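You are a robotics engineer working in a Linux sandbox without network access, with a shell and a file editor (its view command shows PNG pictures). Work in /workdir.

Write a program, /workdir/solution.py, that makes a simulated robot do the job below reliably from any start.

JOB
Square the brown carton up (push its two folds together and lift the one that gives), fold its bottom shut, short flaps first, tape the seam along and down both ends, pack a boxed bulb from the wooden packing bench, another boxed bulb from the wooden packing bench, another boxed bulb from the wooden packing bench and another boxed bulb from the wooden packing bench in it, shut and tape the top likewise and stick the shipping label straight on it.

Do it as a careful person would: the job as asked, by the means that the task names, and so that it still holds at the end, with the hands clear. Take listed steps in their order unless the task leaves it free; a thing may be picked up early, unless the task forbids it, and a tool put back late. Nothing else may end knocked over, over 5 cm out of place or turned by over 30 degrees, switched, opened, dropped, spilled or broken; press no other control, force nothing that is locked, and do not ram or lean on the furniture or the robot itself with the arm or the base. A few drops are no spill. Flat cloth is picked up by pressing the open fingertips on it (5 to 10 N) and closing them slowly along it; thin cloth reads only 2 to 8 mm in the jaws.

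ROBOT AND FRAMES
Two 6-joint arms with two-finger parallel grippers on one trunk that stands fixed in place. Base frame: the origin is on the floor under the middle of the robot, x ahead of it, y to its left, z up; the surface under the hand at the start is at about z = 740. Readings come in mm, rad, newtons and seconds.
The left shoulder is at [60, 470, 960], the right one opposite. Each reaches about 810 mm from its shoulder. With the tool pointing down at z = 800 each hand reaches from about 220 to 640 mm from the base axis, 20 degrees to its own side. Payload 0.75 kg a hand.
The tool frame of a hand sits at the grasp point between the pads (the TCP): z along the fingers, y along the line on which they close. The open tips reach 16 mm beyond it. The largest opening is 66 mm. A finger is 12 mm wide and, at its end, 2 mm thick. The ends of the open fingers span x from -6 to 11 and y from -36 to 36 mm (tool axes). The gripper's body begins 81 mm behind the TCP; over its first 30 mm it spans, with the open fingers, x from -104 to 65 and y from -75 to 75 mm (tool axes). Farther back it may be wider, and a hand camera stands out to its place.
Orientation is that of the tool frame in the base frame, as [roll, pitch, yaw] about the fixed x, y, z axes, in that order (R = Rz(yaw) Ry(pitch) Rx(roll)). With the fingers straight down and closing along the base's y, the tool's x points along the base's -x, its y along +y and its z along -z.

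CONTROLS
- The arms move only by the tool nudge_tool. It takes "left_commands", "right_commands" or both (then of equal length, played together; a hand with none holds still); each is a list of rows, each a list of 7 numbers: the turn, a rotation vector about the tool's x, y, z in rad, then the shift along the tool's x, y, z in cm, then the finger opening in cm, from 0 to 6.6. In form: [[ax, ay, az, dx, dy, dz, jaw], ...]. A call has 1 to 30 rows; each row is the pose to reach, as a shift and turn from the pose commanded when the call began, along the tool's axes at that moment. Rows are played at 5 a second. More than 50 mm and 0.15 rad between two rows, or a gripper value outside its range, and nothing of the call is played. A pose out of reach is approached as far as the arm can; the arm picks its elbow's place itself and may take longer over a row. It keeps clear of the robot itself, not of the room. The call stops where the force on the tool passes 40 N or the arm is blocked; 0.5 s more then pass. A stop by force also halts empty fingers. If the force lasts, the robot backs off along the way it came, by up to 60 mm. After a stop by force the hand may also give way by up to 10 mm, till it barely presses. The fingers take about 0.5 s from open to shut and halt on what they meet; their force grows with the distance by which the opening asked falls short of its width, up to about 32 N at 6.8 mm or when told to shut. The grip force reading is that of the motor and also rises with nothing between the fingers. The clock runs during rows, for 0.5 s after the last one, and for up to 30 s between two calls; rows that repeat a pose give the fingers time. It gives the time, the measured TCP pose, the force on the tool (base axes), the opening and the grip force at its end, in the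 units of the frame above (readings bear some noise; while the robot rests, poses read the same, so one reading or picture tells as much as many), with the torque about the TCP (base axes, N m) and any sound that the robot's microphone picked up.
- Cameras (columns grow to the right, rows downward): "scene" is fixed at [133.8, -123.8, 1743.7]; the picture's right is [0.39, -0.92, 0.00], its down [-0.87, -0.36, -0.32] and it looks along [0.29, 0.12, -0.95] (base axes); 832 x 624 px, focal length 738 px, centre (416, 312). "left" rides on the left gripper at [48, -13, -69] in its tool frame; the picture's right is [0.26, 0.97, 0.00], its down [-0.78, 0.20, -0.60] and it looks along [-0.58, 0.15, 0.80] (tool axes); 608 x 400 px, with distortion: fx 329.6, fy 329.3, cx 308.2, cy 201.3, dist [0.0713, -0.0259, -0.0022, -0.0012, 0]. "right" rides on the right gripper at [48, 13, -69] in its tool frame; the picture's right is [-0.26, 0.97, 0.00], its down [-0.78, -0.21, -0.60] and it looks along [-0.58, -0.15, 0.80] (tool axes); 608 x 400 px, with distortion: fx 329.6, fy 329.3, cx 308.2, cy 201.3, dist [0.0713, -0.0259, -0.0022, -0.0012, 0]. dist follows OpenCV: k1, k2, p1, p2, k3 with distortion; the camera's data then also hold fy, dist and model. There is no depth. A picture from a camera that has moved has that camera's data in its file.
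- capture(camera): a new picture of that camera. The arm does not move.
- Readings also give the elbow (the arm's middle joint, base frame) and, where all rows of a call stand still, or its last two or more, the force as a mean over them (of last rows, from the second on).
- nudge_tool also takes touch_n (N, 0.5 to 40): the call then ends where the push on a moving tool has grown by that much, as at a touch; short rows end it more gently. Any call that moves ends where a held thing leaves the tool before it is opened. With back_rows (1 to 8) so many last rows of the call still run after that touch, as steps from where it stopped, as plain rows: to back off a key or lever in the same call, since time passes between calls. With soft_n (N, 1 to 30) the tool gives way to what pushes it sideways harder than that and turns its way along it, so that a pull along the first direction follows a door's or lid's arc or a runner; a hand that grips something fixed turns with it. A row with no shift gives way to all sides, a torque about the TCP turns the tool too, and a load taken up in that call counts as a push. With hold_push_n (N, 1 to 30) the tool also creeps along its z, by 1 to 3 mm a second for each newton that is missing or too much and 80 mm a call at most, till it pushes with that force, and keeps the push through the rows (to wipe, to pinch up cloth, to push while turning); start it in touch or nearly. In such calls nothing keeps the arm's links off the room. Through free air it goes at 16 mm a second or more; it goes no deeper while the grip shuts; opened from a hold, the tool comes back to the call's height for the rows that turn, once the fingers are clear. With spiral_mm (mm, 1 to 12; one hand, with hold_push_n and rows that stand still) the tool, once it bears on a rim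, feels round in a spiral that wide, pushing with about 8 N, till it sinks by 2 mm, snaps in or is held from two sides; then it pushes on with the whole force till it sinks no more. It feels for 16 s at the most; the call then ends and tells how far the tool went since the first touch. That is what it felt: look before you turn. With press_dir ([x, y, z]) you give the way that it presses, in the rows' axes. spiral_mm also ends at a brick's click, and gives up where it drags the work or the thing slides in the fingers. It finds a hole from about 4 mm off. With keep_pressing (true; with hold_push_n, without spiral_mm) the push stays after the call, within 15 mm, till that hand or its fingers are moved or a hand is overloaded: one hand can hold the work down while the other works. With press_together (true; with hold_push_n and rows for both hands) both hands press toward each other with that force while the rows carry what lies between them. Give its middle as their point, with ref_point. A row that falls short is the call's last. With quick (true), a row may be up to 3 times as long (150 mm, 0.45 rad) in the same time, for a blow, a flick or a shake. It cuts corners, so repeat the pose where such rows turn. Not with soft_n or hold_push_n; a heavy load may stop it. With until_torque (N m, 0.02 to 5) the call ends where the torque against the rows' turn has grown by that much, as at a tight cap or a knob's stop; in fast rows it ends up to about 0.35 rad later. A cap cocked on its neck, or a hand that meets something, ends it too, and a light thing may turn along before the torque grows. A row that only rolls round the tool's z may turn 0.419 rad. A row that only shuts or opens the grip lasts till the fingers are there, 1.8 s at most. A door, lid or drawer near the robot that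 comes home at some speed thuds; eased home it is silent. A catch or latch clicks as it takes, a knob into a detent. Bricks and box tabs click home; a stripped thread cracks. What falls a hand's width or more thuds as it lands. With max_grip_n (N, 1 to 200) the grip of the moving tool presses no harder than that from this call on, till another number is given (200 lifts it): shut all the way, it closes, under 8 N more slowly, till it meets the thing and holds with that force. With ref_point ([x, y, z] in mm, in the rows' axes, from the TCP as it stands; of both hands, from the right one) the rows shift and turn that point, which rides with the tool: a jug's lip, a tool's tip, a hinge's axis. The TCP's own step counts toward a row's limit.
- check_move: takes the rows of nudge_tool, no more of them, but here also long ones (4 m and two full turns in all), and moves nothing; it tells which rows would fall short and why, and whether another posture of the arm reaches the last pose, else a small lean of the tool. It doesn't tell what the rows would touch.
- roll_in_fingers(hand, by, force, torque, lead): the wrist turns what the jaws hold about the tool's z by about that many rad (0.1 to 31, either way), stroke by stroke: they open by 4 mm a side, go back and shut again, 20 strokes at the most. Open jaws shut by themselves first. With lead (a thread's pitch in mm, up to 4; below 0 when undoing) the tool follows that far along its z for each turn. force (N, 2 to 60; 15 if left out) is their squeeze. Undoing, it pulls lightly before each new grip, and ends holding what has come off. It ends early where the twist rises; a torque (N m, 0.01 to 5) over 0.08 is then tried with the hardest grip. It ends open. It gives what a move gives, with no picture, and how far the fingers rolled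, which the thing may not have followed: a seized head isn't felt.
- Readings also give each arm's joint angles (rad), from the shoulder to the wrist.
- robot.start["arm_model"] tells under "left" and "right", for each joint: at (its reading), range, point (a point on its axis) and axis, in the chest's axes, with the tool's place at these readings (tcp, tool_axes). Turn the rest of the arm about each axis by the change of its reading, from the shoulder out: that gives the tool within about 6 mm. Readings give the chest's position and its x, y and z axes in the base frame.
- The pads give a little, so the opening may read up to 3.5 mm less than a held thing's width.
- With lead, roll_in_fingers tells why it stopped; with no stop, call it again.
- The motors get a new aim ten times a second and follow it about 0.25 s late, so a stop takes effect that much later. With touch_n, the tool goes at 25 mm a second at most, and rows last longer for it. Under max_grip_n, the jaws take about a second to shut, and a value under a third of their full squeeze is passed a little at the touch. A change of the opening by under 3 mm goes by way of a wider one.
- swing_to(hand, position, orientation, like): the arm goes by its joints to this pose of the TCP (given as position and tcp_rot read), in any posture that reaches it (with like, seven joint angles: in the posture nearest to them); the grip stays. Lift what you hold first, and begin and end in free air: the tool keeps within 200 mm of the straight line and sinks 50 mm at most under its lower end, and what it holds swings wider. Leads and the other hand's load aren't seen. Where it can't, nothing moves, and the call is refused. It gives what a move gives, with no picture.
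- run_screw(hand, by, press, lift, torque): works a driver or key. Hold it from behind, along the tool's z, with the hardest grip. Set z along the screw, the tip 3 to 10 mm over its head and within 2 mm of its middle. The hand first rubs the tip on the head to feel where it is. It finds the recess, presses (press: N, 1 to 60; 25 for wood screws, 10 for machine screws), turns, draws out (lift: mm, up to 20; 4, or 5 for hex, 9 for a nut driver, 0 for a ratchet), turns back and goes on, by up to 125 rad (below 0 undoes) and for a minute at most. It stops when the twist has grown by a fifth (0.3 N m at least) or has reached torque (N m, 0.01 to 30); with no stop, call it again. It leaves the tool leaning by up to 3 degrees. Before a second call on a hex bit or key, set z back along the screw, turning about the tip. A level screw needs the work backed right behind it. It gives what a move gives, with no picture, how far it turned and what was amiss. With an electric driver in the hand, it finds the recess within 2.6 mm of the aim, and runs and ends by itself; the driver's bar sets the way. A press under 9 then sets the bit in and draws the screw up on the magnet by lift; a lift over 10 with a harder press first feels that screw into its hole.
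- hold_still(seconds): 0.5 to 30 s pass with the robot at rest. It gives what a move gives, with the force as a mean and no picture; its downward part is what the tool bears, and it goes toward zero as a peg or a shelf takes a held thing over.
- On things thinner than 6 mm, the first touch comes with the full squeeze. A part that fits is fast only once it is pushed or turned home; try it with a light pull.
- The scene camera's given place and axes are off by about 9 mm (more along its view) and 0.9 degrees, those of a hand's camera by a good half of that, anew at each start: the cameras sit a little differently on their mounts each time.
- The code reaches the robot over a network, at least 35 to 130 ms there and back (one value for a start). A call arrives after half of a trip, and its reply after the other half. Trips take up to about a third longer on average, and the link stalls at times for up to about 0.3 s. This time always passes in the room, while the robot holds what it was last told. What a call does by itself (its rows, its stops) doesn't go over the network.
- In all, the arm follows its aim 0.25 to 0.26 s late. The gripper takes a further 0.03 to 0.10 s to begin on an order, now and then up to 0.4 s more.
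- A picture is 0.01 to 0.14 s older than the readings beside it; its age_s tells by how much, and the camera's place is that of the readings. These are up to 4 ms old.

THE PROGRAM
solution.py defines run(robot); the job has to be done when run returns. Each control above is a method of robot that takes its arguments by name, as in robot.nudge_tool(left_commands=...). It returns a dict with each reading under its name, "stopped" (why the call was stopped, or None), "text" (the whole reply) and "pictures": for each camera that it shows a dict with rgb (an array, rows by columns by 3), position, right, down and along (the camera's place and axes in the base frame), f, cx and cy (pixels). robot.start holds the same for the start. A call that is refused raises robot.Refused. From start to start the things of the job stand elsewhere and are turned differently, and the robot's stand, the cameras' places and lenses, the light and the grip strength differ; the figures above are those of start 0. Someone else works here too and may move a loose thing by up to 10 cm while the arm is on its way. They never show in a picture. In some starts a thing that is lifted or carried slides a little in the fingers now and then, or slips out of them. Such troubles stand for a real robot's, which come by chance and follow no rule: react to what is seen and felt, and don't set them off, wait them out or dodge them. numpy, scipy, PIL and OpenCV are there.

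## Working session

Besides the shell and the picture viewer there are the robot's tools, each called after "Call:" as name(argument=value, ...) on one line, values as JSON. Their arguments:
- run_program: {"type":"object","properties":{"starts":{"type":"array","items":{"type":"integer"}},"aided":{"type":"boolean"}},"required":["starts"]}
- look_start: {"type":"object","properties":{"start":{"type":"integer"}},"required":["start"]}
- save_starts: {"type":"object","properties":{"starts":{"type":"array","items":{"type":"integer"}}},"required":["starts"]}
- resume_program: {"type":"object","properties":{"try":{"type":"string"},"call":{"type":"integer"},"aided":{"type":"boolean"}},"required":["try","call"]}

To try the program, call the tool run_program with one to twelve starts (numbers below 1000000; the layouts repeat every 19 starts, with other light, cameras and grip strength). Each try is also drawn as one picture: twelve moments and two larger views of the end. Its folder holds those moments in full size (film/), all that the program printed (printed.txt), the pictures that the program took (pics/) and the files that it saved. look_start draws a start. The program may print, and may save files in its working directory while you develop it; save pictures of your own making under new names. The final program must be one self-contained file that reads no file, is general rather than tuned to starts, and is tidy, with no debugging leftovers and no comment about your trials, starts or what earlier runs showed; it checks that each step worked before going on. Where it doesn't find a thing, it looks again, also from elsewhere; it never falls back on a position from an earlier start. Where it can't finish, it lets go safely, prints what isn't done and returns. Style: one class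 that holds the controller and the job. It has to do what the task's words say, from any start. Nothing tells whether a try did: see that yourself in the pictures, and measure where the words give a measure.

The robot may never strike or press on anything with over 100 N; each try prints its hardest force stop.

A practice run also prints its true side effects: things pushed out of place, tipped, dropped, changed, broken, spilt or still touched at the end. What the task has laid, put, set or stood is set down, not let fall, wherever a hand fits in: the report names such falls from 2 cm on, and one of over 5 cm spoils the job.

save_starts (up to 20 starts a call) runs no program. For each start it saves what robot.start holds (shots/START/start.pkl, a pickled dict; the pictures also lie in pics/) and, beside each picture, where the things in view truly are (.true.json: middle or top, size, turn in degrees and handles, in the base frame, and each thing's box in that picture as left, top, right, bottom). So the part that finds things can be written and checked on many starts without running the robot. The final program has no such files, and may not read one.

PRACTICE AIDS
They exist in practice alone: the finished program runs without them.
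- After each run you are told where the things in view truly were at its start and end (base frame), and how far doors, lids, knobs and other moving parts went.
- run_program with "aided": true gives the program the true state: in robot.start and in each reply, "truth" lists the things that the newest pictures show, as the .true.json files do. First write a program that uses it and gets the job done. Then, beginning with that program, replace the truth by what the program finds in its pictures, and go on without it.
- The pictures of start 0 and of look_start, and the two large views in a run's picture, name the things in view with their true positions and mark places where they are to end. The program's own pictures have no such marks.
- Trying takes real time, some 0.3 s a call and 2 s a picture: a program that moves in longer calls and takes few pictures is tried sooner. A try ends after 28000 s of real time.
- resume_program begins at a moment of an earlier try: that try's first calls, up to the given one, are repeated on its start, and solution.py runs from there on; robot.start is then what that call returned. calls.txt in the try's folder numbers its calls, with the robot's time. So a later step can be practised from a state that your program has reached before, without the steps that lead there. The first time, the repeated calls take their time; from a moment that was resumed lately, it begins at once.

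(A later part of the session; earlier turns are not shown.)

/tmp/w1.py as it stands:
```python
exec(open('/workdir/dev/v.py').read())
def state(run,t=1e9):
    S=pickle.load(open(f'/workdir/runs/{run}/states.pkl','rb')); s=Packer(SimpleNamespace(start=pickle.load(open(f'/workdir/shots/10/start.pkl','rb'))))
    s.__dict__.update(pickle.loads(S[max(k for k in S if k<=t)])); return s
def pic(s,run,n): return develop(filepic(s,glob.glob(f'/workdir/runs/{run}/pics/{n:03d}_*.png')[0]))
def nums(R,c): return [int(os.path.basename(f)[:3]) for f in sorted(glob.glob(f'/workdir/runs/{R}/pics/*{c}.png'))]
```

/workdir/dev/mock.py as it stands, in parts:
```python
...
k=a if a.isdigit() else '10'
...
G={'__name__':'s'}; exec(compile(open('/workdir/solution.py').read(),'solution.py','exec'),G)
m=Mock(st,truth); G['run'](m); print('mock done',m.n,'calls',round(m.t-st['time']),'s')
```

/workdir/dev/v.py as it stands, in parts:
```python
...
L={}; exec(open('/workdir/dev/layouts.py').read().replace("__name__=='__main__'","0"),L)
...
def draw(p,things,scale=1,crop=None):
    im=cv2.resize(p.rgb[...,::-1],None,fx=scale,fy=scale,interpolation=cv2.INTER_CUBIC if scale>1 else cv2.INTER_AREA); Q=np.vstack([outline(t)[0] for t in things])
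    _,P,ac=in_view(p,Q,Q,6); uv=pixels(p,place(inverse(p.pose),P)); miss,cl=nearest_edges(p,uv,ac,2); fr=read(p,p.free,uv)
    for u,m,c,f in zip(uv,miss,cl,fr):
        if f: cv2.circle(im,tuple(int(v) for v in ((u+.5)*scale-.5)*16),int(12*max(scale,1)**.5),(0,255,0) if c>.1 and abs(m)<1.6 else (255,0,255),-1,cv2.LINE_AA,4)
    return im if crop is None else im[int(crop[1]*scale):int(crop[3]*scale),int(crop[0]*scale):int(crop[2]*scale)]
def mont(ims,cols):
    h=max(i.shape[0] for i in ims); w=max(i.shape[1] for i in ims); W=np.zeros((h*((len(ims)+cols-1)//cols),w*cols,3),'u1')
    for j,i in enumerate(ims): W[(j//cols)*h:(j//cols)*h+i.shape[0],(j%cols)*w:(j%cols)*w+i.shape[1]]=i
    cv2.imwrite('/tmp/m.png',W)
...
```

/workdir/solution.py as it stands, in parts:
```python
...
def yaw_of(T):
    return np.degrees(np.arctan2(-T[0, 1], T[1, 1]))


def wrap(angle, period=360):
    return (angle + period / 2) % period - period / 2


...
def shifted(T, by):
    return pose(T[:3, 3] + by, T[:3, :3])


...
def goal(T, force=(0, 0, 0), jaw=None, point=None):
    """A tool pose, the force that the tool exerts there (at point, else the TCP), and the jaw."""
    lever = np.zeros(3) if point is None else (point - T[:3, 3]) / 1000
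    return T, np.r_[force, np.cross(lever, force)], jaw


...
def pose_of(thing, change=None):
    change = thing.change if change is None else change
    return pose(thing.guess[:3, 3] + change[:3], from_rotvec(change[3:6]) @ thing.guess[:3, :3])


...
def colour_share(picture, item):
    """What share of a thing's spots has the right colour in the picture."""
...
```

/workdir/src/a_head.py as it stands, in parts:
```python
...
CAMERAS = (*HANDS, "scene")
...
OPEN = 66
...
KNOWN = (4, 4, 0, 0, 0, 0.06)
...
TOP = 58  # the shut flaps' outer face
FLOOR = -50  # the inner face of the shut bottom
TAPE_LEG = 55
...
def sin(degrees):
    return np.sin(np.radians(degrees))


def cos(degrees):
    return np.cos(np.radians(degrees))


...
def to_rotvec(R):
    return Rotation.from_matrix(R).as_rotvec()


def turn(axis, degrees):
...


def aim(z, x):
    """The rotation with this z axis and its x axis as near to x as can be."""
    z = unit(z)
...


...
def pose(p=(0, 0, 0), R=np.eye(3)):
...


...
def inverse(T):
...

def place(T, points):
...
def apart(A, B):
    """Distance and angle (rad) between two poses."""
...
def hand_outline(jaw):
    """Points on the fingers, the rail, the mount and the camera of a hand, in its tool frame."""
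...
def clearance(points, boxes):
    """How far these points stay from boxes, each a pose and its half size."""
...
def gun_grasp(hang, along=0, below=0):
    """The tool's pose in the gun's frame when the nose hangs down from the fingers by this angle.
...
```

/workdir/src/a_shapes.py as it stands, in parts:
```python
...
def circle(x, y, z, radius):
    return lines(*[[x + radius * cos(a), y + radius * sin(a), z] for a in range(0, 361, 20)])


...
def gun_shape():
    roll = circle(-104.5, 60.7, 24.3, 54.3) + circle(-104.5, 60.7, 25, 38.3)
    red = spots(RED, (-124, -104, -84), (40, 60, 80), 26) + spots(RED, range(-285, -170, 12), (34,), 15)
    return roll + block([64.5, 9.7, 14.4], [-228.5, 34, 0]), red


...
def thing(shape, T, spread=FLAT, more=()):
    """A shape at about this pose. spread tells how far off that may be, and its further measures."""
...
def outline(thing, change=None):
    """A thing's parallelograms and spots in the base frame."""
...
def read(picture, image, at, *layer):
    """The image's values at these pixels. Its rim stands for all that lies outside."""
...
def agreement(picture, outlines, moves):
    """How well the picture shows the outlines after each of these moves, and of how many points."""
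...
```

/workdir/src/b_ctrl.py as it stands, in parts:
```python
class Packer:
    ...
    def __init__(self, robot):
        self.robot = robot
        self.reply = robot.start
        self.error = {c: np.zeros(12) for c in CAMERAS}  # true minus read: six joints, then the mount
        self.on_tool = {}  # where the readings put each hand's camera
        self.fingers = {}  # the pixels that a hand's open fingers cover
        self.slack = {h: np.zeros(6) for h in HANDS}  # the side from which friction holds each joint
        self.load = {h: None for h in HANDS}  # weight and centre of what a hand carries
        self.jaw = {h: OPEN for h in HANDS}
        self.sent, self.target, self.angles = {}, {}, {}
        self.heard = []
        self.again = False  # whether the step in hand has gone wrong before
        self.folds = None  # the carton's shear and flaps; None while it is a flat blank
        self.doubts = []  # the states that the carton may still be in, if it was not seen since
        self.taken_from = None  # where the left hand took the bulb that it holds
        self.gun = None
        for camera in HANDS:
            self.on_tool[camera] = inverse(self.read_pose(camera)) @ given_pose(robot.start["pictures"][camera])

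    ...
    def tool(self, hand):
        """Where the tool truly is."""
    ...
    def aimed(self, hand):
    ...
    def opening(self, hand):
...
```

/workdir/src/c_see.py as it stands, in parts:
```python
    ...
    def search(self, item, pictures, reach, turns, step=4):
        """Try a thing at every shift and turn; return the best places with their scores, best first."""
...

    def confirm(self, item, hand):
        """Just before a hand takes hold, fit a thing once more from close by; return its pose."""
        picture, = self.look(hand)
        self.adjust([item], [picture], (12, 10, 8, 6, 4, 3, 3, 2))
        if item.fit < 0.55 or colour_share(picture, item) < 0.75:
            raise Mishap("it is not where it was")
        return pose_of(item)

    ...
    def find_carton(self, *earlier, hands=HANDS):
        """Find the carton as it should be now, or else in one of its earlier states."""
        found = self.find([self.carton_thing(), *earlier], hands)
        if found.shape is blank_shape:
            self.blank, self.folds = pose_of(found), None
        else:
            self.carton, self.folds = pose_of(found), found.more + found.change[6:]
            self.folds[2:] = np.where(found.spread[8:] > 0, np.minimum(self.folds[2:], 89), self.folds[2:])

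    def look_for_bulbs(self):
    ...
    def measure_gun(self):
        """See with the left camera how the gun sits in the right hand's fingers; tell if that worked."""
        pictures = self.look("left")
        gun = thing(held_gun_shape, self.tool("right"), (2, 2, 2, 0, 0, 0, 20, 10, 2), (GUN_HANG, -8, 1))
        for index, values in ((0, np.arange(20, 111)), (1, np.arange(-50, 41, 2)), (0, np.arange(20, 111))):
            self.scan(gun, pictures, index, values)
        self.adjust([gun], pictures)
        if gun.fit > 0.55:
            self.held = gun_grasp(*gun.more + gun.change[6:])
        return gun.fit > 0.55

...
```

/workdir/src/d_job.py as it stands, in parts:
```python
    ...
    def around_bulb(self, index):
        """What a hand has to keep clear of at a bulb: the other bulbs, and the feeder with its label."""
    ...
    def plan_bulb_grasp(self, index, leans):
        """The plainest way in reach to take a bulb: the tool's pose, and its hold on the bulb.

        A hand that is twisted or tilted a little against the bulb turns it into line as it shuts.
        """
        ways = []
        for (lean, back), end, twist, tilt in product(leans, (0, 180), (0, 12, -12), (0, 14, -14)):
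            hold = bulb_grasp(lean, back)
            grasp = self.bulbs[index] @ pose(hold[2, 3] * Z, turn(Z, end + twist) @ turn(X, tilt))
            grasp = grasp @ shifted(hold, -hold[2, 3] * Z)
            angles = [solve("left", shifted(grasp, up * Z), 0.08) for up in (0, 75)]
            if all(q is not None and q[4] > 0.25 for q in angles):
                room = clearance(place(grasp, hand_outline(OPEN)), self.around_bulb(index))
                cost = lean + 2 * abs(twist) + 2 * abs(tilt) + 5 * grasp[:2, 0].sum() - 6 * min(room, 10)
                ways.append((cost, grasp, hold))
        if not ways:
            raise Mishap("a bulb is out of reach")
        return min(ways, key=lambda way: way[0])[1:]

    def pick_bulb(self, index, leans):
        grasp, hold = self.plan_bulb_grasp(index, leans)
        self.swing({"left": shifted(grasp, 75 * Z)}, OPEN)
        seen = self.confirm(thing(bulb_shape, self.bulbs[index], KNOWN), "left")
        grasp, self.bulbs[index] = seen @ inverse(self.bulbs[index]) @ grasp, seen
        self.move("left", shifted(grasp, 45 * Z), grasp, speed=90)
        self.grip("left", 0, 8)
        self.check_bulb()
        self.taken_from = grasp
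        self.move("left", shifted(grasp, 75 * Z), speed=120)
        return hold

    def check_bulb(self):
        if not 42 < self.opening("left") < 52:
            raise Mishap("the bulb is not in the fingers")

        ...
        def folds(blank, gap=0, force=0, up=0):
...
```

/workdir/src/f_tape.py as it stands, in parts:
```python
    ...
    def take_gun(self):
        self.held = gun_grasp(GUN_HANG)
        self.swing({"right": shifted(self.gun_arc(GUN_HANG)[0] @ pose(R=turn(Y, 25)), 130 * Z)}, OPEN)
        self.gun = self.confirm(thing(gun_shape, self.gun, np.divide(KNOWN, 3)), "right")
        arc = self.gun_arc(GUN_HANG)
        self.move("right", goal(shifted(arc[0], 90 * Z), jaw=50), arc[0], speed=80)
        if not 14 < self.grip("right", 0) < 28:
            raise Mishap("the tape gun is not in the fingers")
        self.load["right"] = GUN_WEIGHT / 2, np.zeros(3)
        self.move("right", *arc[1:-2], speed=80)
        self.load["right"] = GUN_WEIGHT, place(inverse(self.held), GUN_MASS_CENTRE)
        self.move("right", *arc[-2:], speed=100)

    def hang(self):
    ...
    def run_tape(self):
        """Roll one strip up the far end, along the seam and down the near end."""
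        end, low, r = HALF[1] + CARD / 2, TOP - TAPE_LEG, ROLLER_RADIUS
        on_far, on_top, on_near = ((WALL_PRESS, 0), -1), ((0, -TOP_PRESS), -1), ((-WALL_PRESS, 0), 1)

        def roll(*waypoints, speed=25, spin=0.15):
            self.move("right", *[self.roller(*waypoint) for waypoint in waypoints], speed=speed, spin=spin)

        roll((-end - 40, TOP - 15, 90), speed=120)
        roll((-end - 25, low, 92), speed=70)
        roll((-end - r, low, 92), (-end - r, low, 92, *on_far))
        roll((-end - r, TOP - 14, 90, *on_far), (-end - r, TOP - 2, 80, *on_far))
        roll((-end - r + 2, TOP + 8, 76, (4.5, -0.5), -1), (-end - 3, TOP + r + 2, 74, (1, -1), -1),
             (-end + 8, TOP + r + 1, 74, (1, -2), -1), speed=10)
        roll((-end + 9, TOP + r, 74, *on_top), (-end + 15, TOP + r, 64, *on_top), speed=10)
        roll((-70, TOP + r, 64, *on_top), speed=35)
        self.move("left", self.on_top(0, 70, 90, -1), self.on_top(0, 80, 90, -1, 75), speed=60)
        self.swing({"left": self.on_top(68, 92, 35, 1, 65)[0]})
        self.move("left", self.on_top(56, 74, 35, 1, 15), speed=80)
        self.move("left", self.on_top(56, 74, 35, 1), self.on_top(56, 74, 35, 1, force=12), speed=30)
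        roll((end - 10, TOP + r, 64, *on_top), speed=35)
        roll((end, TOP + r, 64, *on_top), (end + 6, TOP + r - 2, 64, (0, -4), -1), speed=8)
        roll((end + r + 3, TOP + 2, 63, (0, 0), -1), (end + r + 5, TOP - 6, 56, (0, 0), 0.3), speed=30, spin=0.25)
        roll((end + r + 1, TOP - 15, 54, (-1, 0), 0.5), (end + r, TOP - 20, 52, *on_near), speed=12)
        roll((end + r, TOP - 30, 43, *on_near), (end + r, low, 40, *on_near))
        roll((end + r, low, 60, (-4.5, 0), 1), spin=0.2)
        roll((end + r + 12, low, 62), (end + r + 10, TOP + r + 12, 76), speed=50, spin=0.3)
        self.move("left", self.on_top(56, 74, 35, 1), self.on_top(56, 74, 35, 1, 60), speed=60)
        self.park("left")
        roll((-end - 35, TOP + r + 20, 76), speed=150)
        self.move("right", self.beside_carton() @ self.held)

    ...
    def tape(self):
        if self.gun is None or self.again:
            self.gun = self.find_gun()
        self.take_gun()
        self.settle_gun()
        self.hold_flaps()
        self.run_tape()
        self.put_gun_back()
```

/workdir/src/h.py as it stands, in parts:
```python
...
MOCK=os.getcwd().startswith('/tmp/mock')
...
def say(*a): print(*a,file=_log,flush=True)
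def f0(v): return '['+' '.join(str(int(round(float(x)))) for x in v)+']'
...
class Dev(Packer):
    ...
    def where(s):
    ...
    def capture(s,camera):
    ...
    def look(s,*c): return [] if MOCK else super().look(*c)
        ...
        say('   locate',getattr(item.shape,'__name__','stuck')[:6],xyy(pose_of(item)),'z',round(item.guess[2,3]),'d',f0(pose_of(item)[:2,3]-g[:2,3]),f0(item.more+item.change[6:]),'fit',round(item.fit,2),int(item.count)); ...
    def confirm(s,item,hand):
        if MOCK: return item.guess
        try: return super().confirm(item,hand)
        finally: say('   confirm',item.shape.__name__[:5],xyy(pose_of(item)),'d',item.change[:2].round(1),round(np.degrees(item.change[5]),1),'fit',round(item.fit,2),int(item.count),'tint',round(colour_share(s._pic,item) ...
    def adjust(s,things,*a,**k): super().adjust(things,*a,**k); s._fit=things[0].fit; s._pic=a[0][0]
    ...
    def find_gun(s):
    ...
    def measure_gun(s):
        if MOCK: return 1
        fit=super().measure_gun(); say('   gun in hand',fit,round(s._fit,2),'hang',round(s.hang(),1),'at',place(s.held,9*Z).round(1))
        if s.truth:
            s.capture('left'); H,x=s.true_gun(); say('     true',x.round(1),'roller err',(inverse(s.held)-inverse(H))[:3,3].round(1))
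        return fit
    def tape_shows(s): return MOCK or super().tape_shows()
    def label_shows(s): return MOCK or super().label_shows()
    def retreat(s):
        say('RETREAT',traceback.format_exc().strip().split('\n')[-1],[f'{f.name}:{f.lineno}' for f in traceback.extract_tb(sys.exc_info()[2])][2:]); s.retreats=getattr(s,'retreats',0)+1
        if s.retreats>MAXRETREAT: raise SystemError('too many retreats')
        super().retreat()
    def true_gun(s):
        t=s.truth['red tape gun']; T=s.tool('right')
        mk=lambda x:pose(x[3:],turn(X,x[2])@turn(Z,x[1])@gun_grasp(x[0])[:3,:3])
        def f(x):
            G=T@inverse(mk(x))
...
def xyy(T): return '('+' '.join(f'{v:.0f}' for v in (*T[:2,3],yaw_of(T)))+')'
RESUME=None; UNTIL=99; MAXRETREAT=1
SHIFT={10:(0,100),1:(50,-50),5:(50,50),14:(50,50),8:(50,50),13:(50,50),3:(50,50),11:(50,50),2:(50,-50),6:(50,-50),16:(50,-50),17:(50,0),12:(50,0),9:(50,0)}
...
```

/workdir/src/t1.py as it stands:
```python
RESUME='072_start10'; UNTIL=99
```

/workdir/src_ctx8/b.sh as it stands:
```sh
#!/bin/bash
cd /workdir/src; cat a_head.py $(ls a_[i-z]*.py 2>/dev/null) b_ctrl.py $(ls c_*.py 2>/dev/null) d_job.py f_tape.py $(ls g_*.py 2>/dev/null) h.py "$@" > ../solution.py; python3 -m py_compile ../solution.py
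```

View /tmp/m.png

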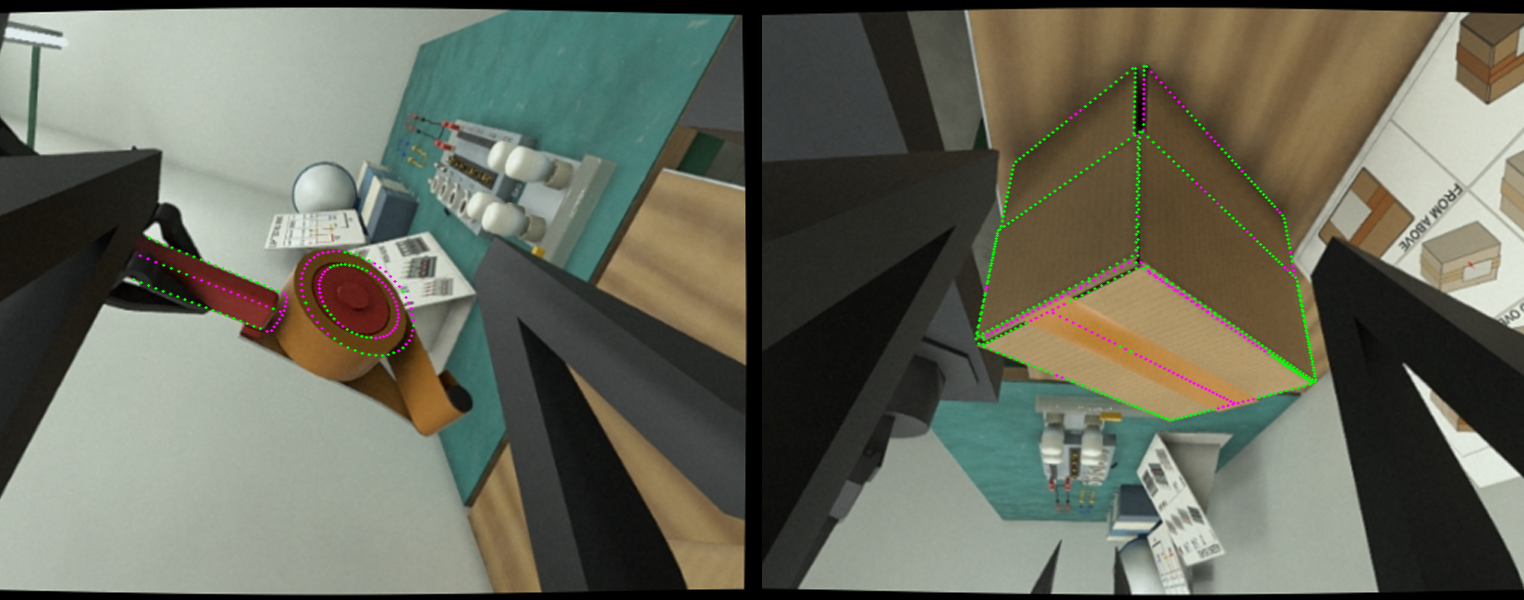

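```bash
cd /workdir; cat > /tmp/w2.py <<'E'
exec(open('/tmp/w1.py').read())
R='074_start10'; s=state(R); L=nums(R,'left')
p=pic(s,R,L[1]); T=pose([410,-500,955],aim(turn(Z,-25)@-X,-Z))@gun_grasp(58)
old=gun_shape
def gun_shape():
    q,r=old(); 
    drum=[np.array([[-104.5+53*cos(a),60.7+53*sin(a),z] for a,z in ((a,24),(a+180,24),(a+180,-24),(a,-24))]) for a in ()]
    return q+circle(0,0,25,10.5),r
ims=[]
for h in (62,64,66,68,70,72,74):
    print(h,np.array([agreement(p,[outline(thing(held_gun_shape,T,[0]*9,(h,a,1)))],np.eye(4)[None])[0] for a in range(-18,11,2)]).round().astype(int))
for st in ((68,-2,1),(70,-8,1),(71,-14,1)):
    g=thing(held_gun_shape,T,(2,2,2,0,0,0,20,10,2),st); s.adjust([g],[p]); print(g.change,g.more+g.change[6:],g.fit); ims.append(draw(p,[g],2.2,(170,120,440,320)))
mont(ims,3)
E
python3 /tmp/w2.py
```

```text
62 [10  9  8  8  7  6  5  5  6 13 15 16 13 10  8]
64 [11 11 10 11 10  9  9 10 14 16 18 18 16 11  9]
66 [12 13 15 16 15 13 12 12 18 22 26 30 30 27 19]
68 [15 16 17 14 14 13 13 15 23 33 40 43 43 38 29]
70 [16 17 14 13 15 16 15 16 21 27 34 35 32 27 18]
72 [15 18 18 18 16 17 14 12 11 14 19 24 24 22 15]
74 [16 18 19 18 18 19 16 14 10  9 12 16 17 17 14]
[-0.3  0.   0.2  0.   0.   0.   0.6  6.3  0.2] [68.6  4.3  1.2] 0.8662420382165605
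[-0.1  0.  -0.   0.   0.   0.   0.2 -0.   0.1] [70.2 -8.   1.1] 0.422360248447205
[-0.2  0.1 -0.   0.   0.   0.  -0.2  0.1  0.2] [ 70.8 -13.9   1.2] 0.5748502994011976
```

View /tmp/m.png

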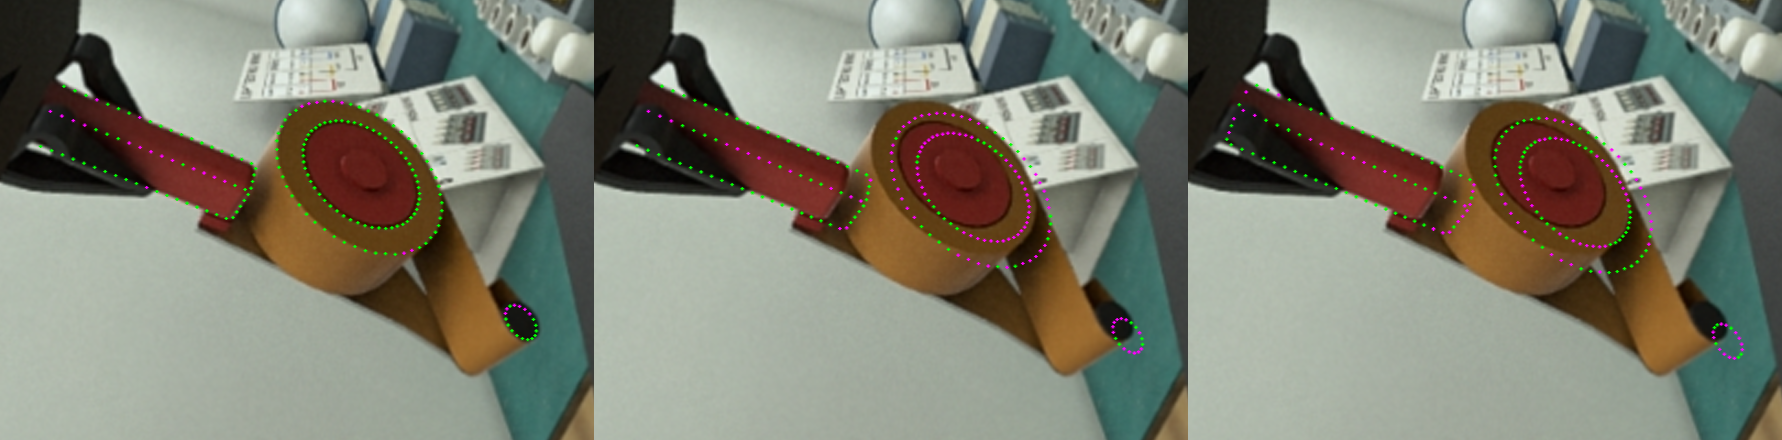

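```bash
cd /workdir/src; python3 - <<'E'
def sub(f,a,b,n=1):
    s=open(f).read(); assert a in s,(f,a); open(f,'w').write(s.replace(a,b) if n==0 else s.replace(a,b,n))
sub('a_shapes.py','circle(-104.5, 60.7, 25, 38.3)\n','circle(-104.5, 60.7, 25, 38.3) + circle(0, 0, 25, 10.5)\n')
sub('a_shapes.py','for a in range(0, 361, 20)])','for a in range(0, 361, 20 if radius > 20 else 45)])')
f='c_see.py'
s=open(f).read(); a=s.index('        pictures = self.look("left")\n        gun = thing(held'); b=s.index('        if gun.fit > 0.55:')
s=s[:a]+'''        picture, = self.look("left")
        hangs, slides = np.arange(20, 111), np.arange(-30, 31, 2)
        scores = np.array([agreement(picture, [outline(thing(gun_shape, T))], np.array([pose(-by * T[:3, 0]) for by in slides]))
                           for T in (self.tool("right") @ inverse(gun_grasp(hang)) for hang in hangs)])
        row, column = np.unravel_index(scores.argmax(), scores.shape)
        gun = thing(held_gun_shape, self.tool("right"), (4, 4, 4, 0, 0, 0, 20, 4, 1.5), (hangs[row], -2, 1))
        gun.change[7] = slides[column] + 2
        self.adjust([gun], [picture], (8, 6, 5, 4, 3, 3, 2, 2))
'''+s[b:]
s=s.replace('gun.fit > 0.55','gun.fit > 0.62')
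open(f,'w').write(s)
sub(f,'''            self.folds[2:] = np.where(found.spread[8:] > 0, np.minimum(self.folds[2:], 89), self.folds[2:])
''','''            self.folds[2:] = 90 if min(self.folds[2:4]) > 72 else np.minimum(self.folds[2:], 89)
''')
f='f_tape.py'
sub(f,'''        roll((-end - 40, TOP - 15, 90), speed=120)
''','''        def feel(*waypoint):
            """Press the roller on, and go by where it truly meets the carton from here on."""
            y, z, lean, (sideways, _), _ = waypoint
            for attempt in range(3):
                roll(waypoint, speed=15)
                wanted = place(self.carton, [0, y, z])
                miss = (place(self.tool("right") @ inverse(self.aimed("right")), wanted) - wanted) @ self.carton[:3, :3]
                miss = np.clip(miss[1] if sideways else miss[2] + GIVE, -7, 7)
                if sideways:
                    self.carton = self.carton @ pose(miss * Y)
                else:
                    self.held = pose(-miss / sin(lean) * X) @ self.held
                if abs(miss) < 2.5:
                    return

        roll((-end - 40, TOP - 15, 90), speed=120)
''')
sub(f,'''        roll((-end - r, low, 92), (-end - r, low, 92, *on_far))
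''','''        roll((-end - r, low, 92))
        feel(-end - r, low, 92, *on_far)
''')
sub(f,'''        roll((end - 10, TOP + r, 64, *on_top), speed=35)
''','''        feel(-65, TOP + r, 64, *on_top)
        roll((end - 30, TOP + r, 64, *on_top), speed=35)
        feel(end - 10, TOP + r, 64, *on_top)
''')
sub(f,'''        roll((end + r, TOP - 30, 43, *on_near), ''','''        feel(end + r, TOP - 22, 50, *on_near)
        roll((end + r, TOP - 30, 43, *on_near), ''')
sub('a_head.py','FLOOR = -50','GIVE = 1.5  # how far they sink under the roller\nFLOOR = -50')
s=open('h.py').read()
s=s.replace("    def tape_shows(s): return MOCK or super().tape_shows()","""    def tape_shows(s):
        r=MOCK or super().tape_shows(); say('   tape shows',r); return r
    def move(s,hand,*g,**k):
        super().move(hand,*g,**k)
        if not MOCK and k.get('speed')==15 and hand=='right':
            w=(s.aimed('right')@pose(R=turn(Y,0))@inverse(s.held))[:3,3]; m=(place(s.tool('right')@inverse(s.aimed('right')),w)-w)@s.carton[:3,:3]
            o=''
            if s.truth:
                s.capture('scene'); H,x=s.true_gun(); G=inverse(s.carton)@s.tool('right')@inverse(H); o=f'true roller {f0(G[:3,3])} hang,pry {f0(x[:2])}'
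            say('   feel',m.round(1),'along',place(s.held,9*Z)[0].round(1),o)""")
s=s.replace("say('     true',x.round(1),","say('     true',x[:3].round(1),place(H,9*Z).round(1),")
open('h.py','w').write(s)
E
sed -i 's/MAXRETREAT=1/MAXRETREAT=2/' h.py; ./b.sh t1.py; python3 ../dev/mock.py 10 | tail -1
python3 - <<'E'
exec(open('/tmp/w1.py').read())
R='074_start10'; s=state(R); L=nums(R,'left')
p=pic(s,R,L[1]); T=pose([410,-500,955],aim(turn(Z,-25)@-X,-Z))@gun_grasp(58)
s.look=lambda c:[p]; s.tool=lambda h:T; t0=time.time(); print(s.measure_gun(),s.hang(),place(s.held,9*Z),time.time()-t0)
E
```

```text
mock done 355 calls 1018 s
True 68.6512640097677 [-217.    34.   -12.1] 0.20662951469421387
```

Call:
resume_program(try="072_start10", call=200, aided=true)

```text
start 10: the program ran to its end; ended at 1430 s after 406 calls; force stops 0; side effects: none; picture: runs/075_start10/film.png
truly, at the start (base frame, mm): brown carton middle [390.0, -40.0, 742.0], turned -90.0 degrees; boxed bulb middle [467.0, 173.0, 764.0], turned 148.0 degrees; brown carton inside top [340.0, -40.0, 823.0], turned -90.0 degrees; boxed bulb middle [309.0, 265.0, 764.0], turned -4.0 degrees; boxed bulb middle [435.0, 264.0, 764.0], turned 5.0 degrees; boxed bulb middle [303.0, 170.0, 764.0], turned 3.0 degrees; shipping label middle [575.0, 215.0, 815.0], turned -90.0 degrees; brown carton left bottom flap middle [298.0, 0.0, 748.0], turned to 0.0 degrees (shut 90.0, open 0.0); brown carton front bottom flap middle [294.0, -40.0, 742.0], turned to 0.0 degrees (shut 90.0, open 0.0); label feeder middle [601.0, 215.0, 777.0], turned -90.0 degrees; brown carton left wall middle [390.0, 0.0, 748.0], turned to 2.0 degrees (shut 90.0, open 0.0); brown carton back bottom flap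 middle [294.0, -200.0, 751.0], turned to 0.0 degrees (shut 90.0, open 0.0); brown carton back wall middle [390.0, -200.0, 751.0], turned to 178.0 degrees (shut 90.0, open 0.0); brown carton left top flap middle [482.0, 0.0, 748.0], turned to 0.0 degrees (shut 90.0, open 0.0); brown carton front top flap middle [486.0, -40.0, 742.0], turned to 0.0 degrees (shut 90.0, open 0.0); brown carton back top flap middle [486.0, -200.0, 751.0], turned to 0.0 degrees (shut 90.0, open 0.0)
truly, at the end (base frame, mm): brown carton middle [423.0, -150.0, 797.0], turned -44.0 degrees; shipping label middle [393.0, -185.0, 855.0], turned -134.0 degrees; brown carton left top flap middle [308.0, -152.0, 849.0], turned to 90.0 degrees (shut 90.0, open 0.0); red tape gun middle [429.0, -444.0, 769.0], turned 13.0 degrees; brown carton right top flap middle [424.0, -265.0, 849.0], turned to 90.0 degrees (shut 90.0, open 0.0); brown carton left wall middle [278.0, -124.0, 797.0], turned to 89.8 degrees (shut 90.0, open 0.0); brown carton back top flap middle [338.0, -239.0, 853.0], turned to 90.1 degrees (shut 90.0, open 0.0); brown carton front top flap middle [395.0, -179.0, 853.0], turned to 90.3 degrees (shut 90.0, open 0.0); brown carton back wall middle [309.0, -268.0, 797.0], turned to 90.2 degrees (shut 90.0, open 0.0); brown carton right wall middle [454.0, -294.0, 797.0], turned to 89.8 degrees (shut 90.0, open 0.0); label feeder middle [601.0, 215.0, 777.0], turned -90.0 degrees; carton leaflet middle [642.0, -90.0, 873.0], turned -90.0 degrees; clear fuse cover middle [365.0, -830.0, 760.0], turned 0.0 degrees
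truly, parts that move: brown carton left bottom flap turns from 90 (shut) to 0 (open) degrees: 0 at the start, 0 to 90 on the way, 89.7 at the end; brown carton front bottom flap turns from 90 (shut) to 0 (open) degrees: 0 at the start, 0 to 90.3 on the way, 90 at the end; brown carton left wall turns from 90 (shut) to 0 (open) degrees: 2 at the start, 2 to 89.9 on the way, 89.8 at the end; brown carton back bottom flap turns from 90 (shut) to 0 (open) degrees: 0 at the start, 0 to 90.3 on the way, 90 at the end; brown carton back wall turns from 90 (shut) to 0 (open) degrees: 178 at the start, 90.1 to 178 on the way, 90.2 at the end; brown carton left top flap turns from 90 (shut) to 0 (open) degrees: 0 at the start, 0 to 96.7 on the way, 90 at the end; brown carton front top flap turns from 90 (shut) to 0 (open) degrees: 0 at the start, -42.6 to 90.3 on the way, 90.3 at the end; brown carton back top flap turns from 90 (shut) to 0 (open) degrees: 0 at the start, -40.8 to 90.3 on the way, 90.1 at the end
Trying to tape the top: it is not where it was
```

```bash
cd /workdir; cat $(ls -d runs/*/ | tail -1)log.txt | cut -c1-200
```

```text
resume 461.2 461.2
== 10 tape the bottom 461.2
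   T: bbf=51 carton[301 17 876]y-91t90 fbf=51 label[575 215 815]y-90t0 lbf=88 ltf=0 lw=90 rbf=88 rtf=0
   hover likeliest:1638 97 [0 0] far 97 [0 0]
   T: bbf=50 carton[308 -272 876]y-44t90 fbf=50 lbf=87 rbf=87
   T: ftf=1
   locate carton (362 -211 46) z 876 d [3 4] [0 0 48 49 90 88] fit 0.83 1331
   locate carton (308 -70 -5) z 876 d [-71 -85] [-1 0 -5 73 82 86] fit 0.4 1260
   T: btf=0
   gun (567 -485 6) (570 -486 5)
   confirm gun_s (567 -485 6) d [ 0.  -0.3] -0.1 fit 0.8 51 tint 1.0
   grip right 23.1
   gun in hand True 0.85 hang 67.8 at [-218.1   34.   -12.1]
     true [68.6 -0.4  0.2] [-220.1   34.2  -13.7] roller err [ 0.6  1.6 -2.8]
   hover likeliest:1638 44 [0 0] far 44 [0 0]
   T: bbf=90 carton[308 -271 877]y-44t90 fbf=90 lbf=90 rbf=90
   feel [0.1 1.2 2.4] along -218.1 true roller [4 -138 2] hang,pry [70 -7]
   T: carton[308 -271 876]y-44t90
   feel [-4.5 -9.   2.4] along -218.1 true roller [-1 -79 69] hang,pry [70 -7]
   feel [-3.8 -6.8 -2. ] along -222.9 true roller [1 -73 69] hang,pry [70 -6]
   feel [-2.3 -3.4 -1.9] along -222.6 true roller [0 105 69] hang,pry [70 -7]
   feel [ 1.4 -2.4  5.1] along -222.4 true roller [10 131 39] hang,pry [72 7]
   feel [ 0.8 -1.2  2.8] along -222.4 true roller [9 133 36] hang,pry [71 8]
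   >> heard: snap
   T: carton[309 -271 876]y-44t90
   locate carton (363 -211 46) z 876 d [-1 2] [0 0 90 90 90 90] fit 0.67 1252
   locate carton (362 -210 46) z 876 d [0 1] [0 0 80 81 93 93] fit 0.71 1362
   tape shows True
== 11 turn the carton over 659.7
   hover likeliest:1638 51 [0 0] far 51 [0 0]
   T: carton[290 14 876]y-90t90
   locate carton (368 14 -0) z 876 d [-10 -1] [0 0 90 90 90 90] fit 0.72 1183
   locate carton (354 -210 83) z 876 d [-8 0] [0 0 90 90 90 90] fit 0.41 986
   hover likeliest:1638 80 [0 0] far 80 [0 0]
   T: carton[373 15 905]y-90t180 ftf=0
   locate carton (371 15 -0) z 822 d [-7 0] [0 0 90 90 90 90] fit 0.84 986
   locate carton (331 -20 0) z 876 d [-38 -34] [0 0 90 90 90 90] fit 0.41 1174
== 12 turn the carton over 719.2
   T: btf=1
   hover likeliest:1638 81 [0 0] far 81 [0 0]
   T: carton[463 16 797]y-89t90
   locate carton (378 15 1) z 798 d [0 0] [0 0 90 90 90 90] fit 0.89 1377
   locate carton (351 18 -0) z 822 d [-20 3] [0 0 90 90 90 90] fit 0.47 957
== 13 turn the carton over 756.1
== 14 open the top 756.1
   hover likeliest:1638 93 [0 0] far 93 [0 0]
   T: btf=-20 carton[461 5 797]y-92t90 ftf=-22
   locate carton (378 8 -3) z 798 d [0 -6] [0 90 -20 -21 -1 1] fit 0.87 1602
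   locate carton (378 8 -3) z 798 d [0 -6] [0 90 -20 -22 0 -1] fit 0.88 1535
== 15 pack bulb 1 780.3
   confirm bulb_ (273 381 91) d [-2.4  0.8] 0.6 fit 0.62 34 tint 0.76
   grip left 51.3
   hover likeliest:1638 88 [0 0] far 88 [0 0]
   locate carton (377 9 -3) z 798 d [-1 0] [0 90 -21 -22 1 -1] fit 0.87 1572
   locate carton (377 8 -3) z 798 d [0 0] [0 90 -20 -22 1 -1] fit 0.87 1575
== 16 pack bulb 2 830.2
   confirm bulb_ (346 379 90) d [-2.4 -1.5] -0.3 fit 1.0 34 tint 0.97
   grip left 51.3
   hover likeliest:1638 88 [0 0] far 88 [0 0]
   locate carton (378 10 -3) z 798 d [0 1] [0 90 -19 -22 1 -1] fit 0.85 1573
   locate carton (377 10 -3) z 798 d [0 1] [0 90 -19 -21 1 -1] fit 0.85 1572
== 17 pack bulb 3 880.1
   confirm bulb_ (419 381 91) d [-2.1  1.3] 0.7 fit 0.96 24 tint 0.82
   grip left 51.0
   hover likeliest:1638 70 [0 0] far 70 [0 0]
   locate carton (377 9 -3) z 798 d [-1 -1] [0 90 -21 -22 0 -1] fit 0.85 1507
   locate carton (377 9 -3) z 798 d [-1 -1] [0 90 -21 -22 0 -1] fit 0.85 1448
== 18 pack bulb 4 929.7
   confirm bulb_ (493 383 90) d [-0.7  2.5] 0.4 fit 1.0 24 tint 0.96
   grip left 47.3
   hover likeliest:1638 67 [0 0] far 67 [0 0]
   locate carton (377 10 -3) z 798 d [1 1] [0 90 -19 -21 1 -1] fit 0.84 1570
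   locate carton (377 10 -3) z 798 d [0 1] [0 90 -19 -21 1 -1] fit 0.84 1570
== 19 fold the top shut 978.4
   hover likeliest:1638 93 [0 0] far 93 [0 0]
   T: btf=35 carton[464 6 797]y-93t90 ltf=86 rtf=86
   locate carton (379 12 -3) z 798 d [2 2] [0 90 34 -23 86 86] fit 0.88 1351
   locate carton (379 11 -3) z 798 d [2 1] [0 90 34 -21 86 86] fit 0.89 1352
== 20 fold the top shut 1027.0
   hover likeliest:1638 105 [0 0] far 105 [0 0]
   T: carton[461 7 797]y-92t90 ftf=39
   locate carton (376 11 -3) z 798 d [-3 -1] [0 90 34 37 74 87] fit 0.83 1287
   locate carton (376 11 -3) z 798 d [-3 -1] [0 90 34 37 87 87] fit 0.84 1287
== 21 fold the top shut 1069.3
   hover likeliest:1638 103 [0 0] far 103 [0 0]
   T: btf=51 ftf=51 ltf=87 rtf=87
   locate carton (376 11 -3) z 798 d [0 1] [0 90 49 49 76 80] fit 0.84 1229
   locate carton (376 11 -3) z 798 d [0 1] [0 90 49 49 88 80] fit 0.87 1200
== 22 tape the top 1110.9
   hover likeliest:1638 101 [0 0] far 101 [0 0]
   T: btf=50 carton[424 -150 797]y-44t90
   locate carton (363 -207 46) z 798 d [3 8] [0 90 48 49 85 84] fit 0.82 1249
   locate carton (457 -103 -43) z 798 d [81 -114] [0 90 44 50 44 73] fit 0.41 1237
   confirm gun_s (567 -485 6) d [ 0.7 -0.1] 0.5 fit 0.33 51 tint 1.0
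RETREAT <run_path>.Mishap: it is not where it was ['tape:1325', 'take_gun:1200', 'confirm:1630', 'confirm:789']
   locate carton (362 -207 46) z 798 d [0 0] [0 90 49 49 85 86] fit 0.82 1242
   locate carton (363 -207 46) z 798 d [0 0] [0 90 48 49 85 85] fit 0.83 1234
   gun (570 -464 12) (573 -466 11)
   confirm gun_s (570 -464 12) d [-0.1 -0.5] 0.0 fit 0.82 56 tint 1.0
   grip right 21.8
   gun in hand True 0.88 hang 69.4 at [-218.5   34.   -12.2]
     true [70.2 -0.7 -0.3] [-220.7   34.   -14.4] roller err [-0.   2.5 -3. ]
   hover likeliest:1638 47 [0 0] far 47 [0 0]
   T: btf=90 ftf=90 ltf=90 rtf=90
   feel [0.3 0.9 2.6] along -218.5 true roller [2 -140 1] hang,pry [72 -8]
   T: carton[423 -150 797]y-44t90
   feel [-1.6 -5.   0.6] along -218.5 true roller [-11 -70 68] hang,pry [69 -6]
   feel [-3.  -4.2 -3. ] along -221.1 true roller [-10 105 67] hang,pry [69 -7]
   feel [ 2.9 -3.   7.5] along -219.6 true roller [7 130 38] hang,pry [72 8]
   feel [ 1.7 -1.6  5.5] along -219.6 true roller [6 134 33] hang,pry [72 9]
   >> heard: snap, rip, snap
   T: carton[424 -150 797]y-44t90
   locate carton (363 -208 46) z 798 d [-3 2] [0 90 90 90 90 90] fit 0.66 1041
   locate carton (362 -207 46) z 798 d [0 0] [0 90 4 77 82 84] fit 0.68 1312
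   tape shows True
== 23 stick the label on 1353.5
   confirm label (571 214 -0) d [-0.9 -0.5] -0.0 fit 1.0 33 tint 0.93
   grip left 0.3
   T: label[401 -200 950]y-134t41
   hover likeliest:1638 30 [0 0] far 30 [0 0]
   T: carton[423 -150 797]y-44t90 label[393 -185 855]y-134t0
   locate carton (362 -207 46) z 798 d [-1 1] [0 90 90 90 90 90] fit 0.7 1043
   locate carton (362 -207 46) z 798 d [-1 1] [0 90 90 90 90 90] fit 0.69 1040
   locate stuck (390 -184 -44) z 857 d [4 -3] [] fit 1.0 150
== end 1429.5
```

```bash
cd /workdir; cp -r src src_vis1; ls runs/075_start10/film; python3 - <<'E'
exec(open('/tmp/w1.py').read())
R='075_start10'; s=state(R,781); L=nums(R,'left'); print(L)
for i,(e) in enumerate((-1,-1,1,1)):
    g,h=s.plan_bulb_grasp(i,[(20 if e<0 else 0,8)]); D=inverse(s.bulbs[i]@h)@g; print(np.degrees(to_rotvec(D[:3,:3])),clearance(place(g,hand_outline(OPEN)),s.around_bulb(i))); b=s.bulbs.pop(i)
    if i==0: B=b
n=[x for x in L if x>nums(R,'left')[0]]
ims=[]
for x in L:
    p=pic(s,R,x)
    if apart(p.pose,B)[0]<230 and not ims:
        b=thing(bulb_shape,B,KNOWN); s.adjust([b],[p],(12,10,8,6,4,3,3,2)); print(x,b.change,b.fit); ims.append(draw(p,[b]))
ims+=[cv2.imread(f'/workdir/runs/{R}/pics/{L[-1]+k:03d}_{c}.png')[-400:,-608:] for k,c in enumerate(CAMERAS)]
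mont(ims,2)
E
```

```text
00_460s.png
01_536s.png
02_581s.png
03_669s.png
04_732s.png
05_807s.png
06_914s.png
07_992s.png
08_1085s.png
09_1245s.png
10_1294s.png
11_1430s.png
[252, 270, 271, 324, 337, 351, 366, 378, 384, 400, 405, 421, 427, 443, 449, 465, 481, 495, 509, 522, 540, 557, 558, 607, 612, 648]
[  61.1  -21.9 -167.9] 8.743577271063202
[  61.1  -21.9 -167.9] 8.743577271063202
[   0.   -21.9 -178.7] 9.181671537510454
[  -0.   -0. -180.] 62.78750820176315
384 [-2.4  0.8  0.   0.   0.   0. ] 0.6176470588235294
```

View /tmp/m.png

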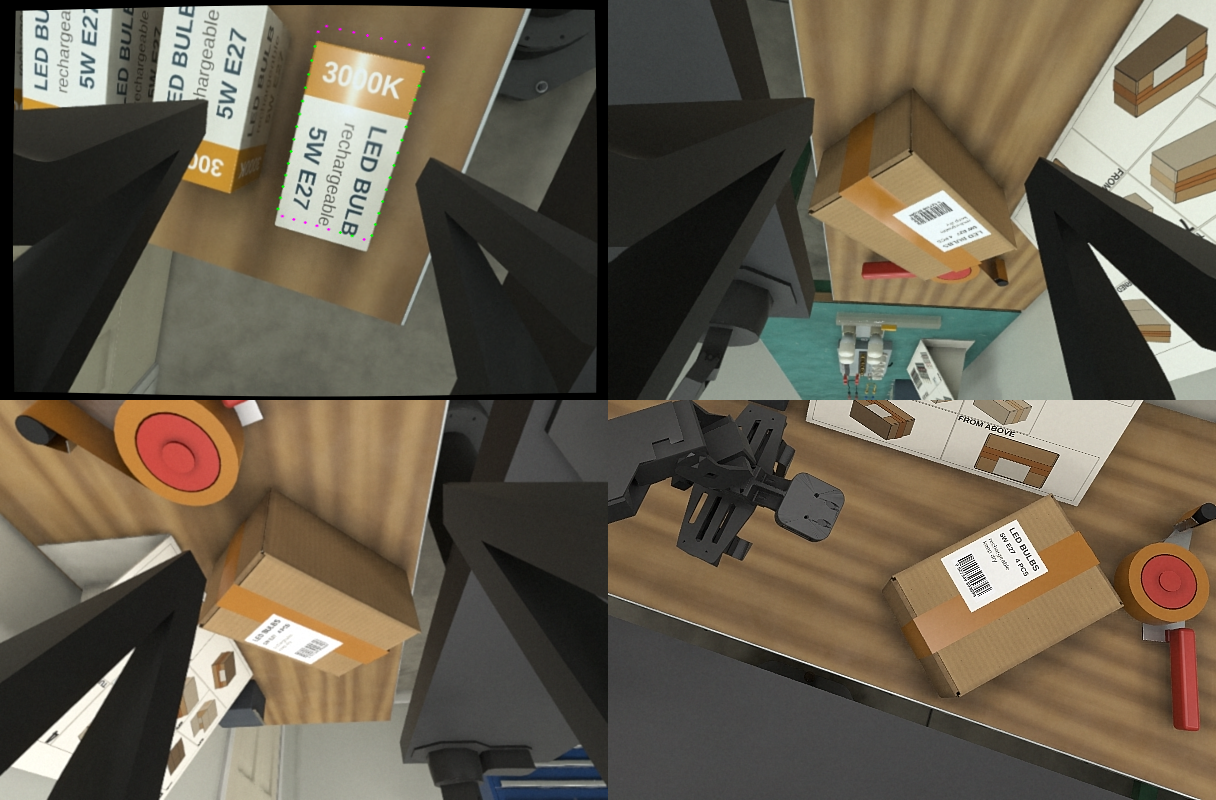

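```bash
cd /workdir; for d in runs/071_* runs/050_*; do echo $d $(stat -c %y $d/solution.py | cut -c12-19) $(stat -c %y $d/log.txt | cut -c12-19) $(stat -c %y $d/film.png | cut -c12-19) $(tail -1 $d/calls.txt); done; nproc; cd src; python3 - <<'E'
def sub(f,a,b,n=1):
    s=open(f).read(); assert a in s,(f,a); open(f,'w').write(s.replace(a,b) if n==0 else s.replace(a,b,n))
f='c_see.py'
sub(f,'''        self.adjust([item], [picture], (12, 10, 8, 6, 4, 3, 3, 2))
        if item.fit < 0.55 or colour_share(picture, item) < 0.75:''','''        item.guess = self.search(item, [picture], (12, 12), turns, 1.5)[0][1]
        self.adjust([item], [picture], (5, 4, 3, 3, 2))
        if item.fit < 0.6 or colour_share(picture, item) < 0.68:''')
sub(f,'def confirm(self, item, hand):','def confirm(self, item, hand, turns=range(-6, 7, 2)):')
sub('f_tape.py','np.divide(KNOWN, 3)), "right")','np.divide(KNOWN, 3)), "right", [0])')
sub('f_tape.py','''        if self.gun is None or self.again:
            self.gun = self.find_gun()
''','''        self.gun = self.find_gun()
''')
sub('b_ctrl.py','        self.gun = None\n','')
sub('h.py','def confirm(s,item,hand):\n        if MOCK: return item.guess\n        try: return super().confirm(item,hand)','def confirm(s,item,hand,*a):\n        if MOCK: return item.guess\n        g=item.guess\n        try: return super().confirm(item,hand,*a)')
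sub('h.py',"'d',item.change[:2].round(1),round(np.degrees(item.change[5]),1),","'d',(pose_of(item)-g)[:2,3].round(1),round(wrap(yaw_of(pose_of(item))-yaw_of(g)),1),")
f='d_job.py'
sub(f,'''the tool's pose, and its hold on the bulb.''','''the tool's pose, its hold, and the jaw.''')
sub(f,'''        for (lean, back), end, twist, tilt in product(leans, (0, 180), (0, 12, -12), (0, 14, -14)):
''','''        hands = [(61, 0, 0), *product([OPEN], (0, 12, -12), (0, 14, -14))]
        for (lean, back), end, (jaw, twist, tilt) in product(leans, (0, 180), hands):
''')
sub(f,'clearance(place(grasp, hand_outline(OPEN)), self.around_bulb(index))','clearance(place(grasp, hand_outline(jaw)), self.around_bulb(index))')
sub(f,'''- 6 * min(room, 10)
                ways.append((cost, grasp, hold))''','''- 6 * min(room, 9) - jaw
                ways.append((cost, grasp, hold, jaw))''')
sub(f,'grasp, hold = self.plan_bulb_grasp','grasp, hold, jaw = self.plan_bulb_grasp')
sub(f,'self.move("left", shifted(grasp, 45 * Z), grasp, speed=90)','self.move("left", goal(shifted(grasp, 45 * Z), jaw=jaw), grasp, speed=90)')
sub(f,'42 < self.opening("left") < 52','42 < self.opening("left") < 56')
E
python3 - <<'E'
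exec(open('/tmp/w1.py').read())
R='075_start10'; s=state(R,781); p=pic(s,R,384); s.look=lambda h:[p]; b=thing(bulb_shape,s.bulbs[0],KNOWN); t0=time.time(); print(xyy(s.confirm(b,'left')),b.fit,colour_share(p,b),time.time()-t0)
for i,(e) in enumerate((-1,-1,1,1)):
    g,h,j=s.plan_bulb_grasp(i,[(20 if e<0 else 0,8)]); print(j,clearance(place(g,hand_outline(j)),s.around_bulb(i))); b=s.bulbs.pop(i)
s=state('072_start10',126); p=pic(s,'072_start10',79); s.look=lambda h:[p]; b=thing(bulb_shape,s.bulbs[0],KNOWN)
try: s.confirm(b,'left')
except Mishap: print('moved',b.fit,colour_share(p,b))
E
```

```text
runs/071_start1 02:02:19 02:02:20 00:00:00 46 89.9 s capture
runs/071_start11 02:02:20 02:02:21 00:00:00 46 86.7 s capture
runs/071_start14 02:02:15 02:02:16 00:00:00 46 86.2 s capture
runs/071_start16 02:02:19 02:02:19 00:00:00 46 90.4 s capture
runs/071_start17 02:02:53 02:02:54 00:00:00 46 86.3 s capture
runs/071_start6 02:02:54 02:02:55 00:00:00 46 88.4 s capture
runs/071_start9 02:03:00 02:03:01 00:00:00 46 87.2 s capture
runs/050_start0 20:57:55 20:57:55 00:00:00 66 154.8 s nudge_tool
runs/050_start10 20:57:55 20:57:55 00:00:00 66 162.2 s nudge_tool
runs/050_start3 20:57:55 20:57:56 00:00:00 66 156.5 s nudge_tool
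2
[272.3 387.2  90.6] 1.0 0.896551724137931 0.035012245178222656
61 6.420000000000016
61 6.420000000000016
61 6.497414870546609
66 62.78750820176315
moved 0.4230769230769231 0.10714285714285714
```

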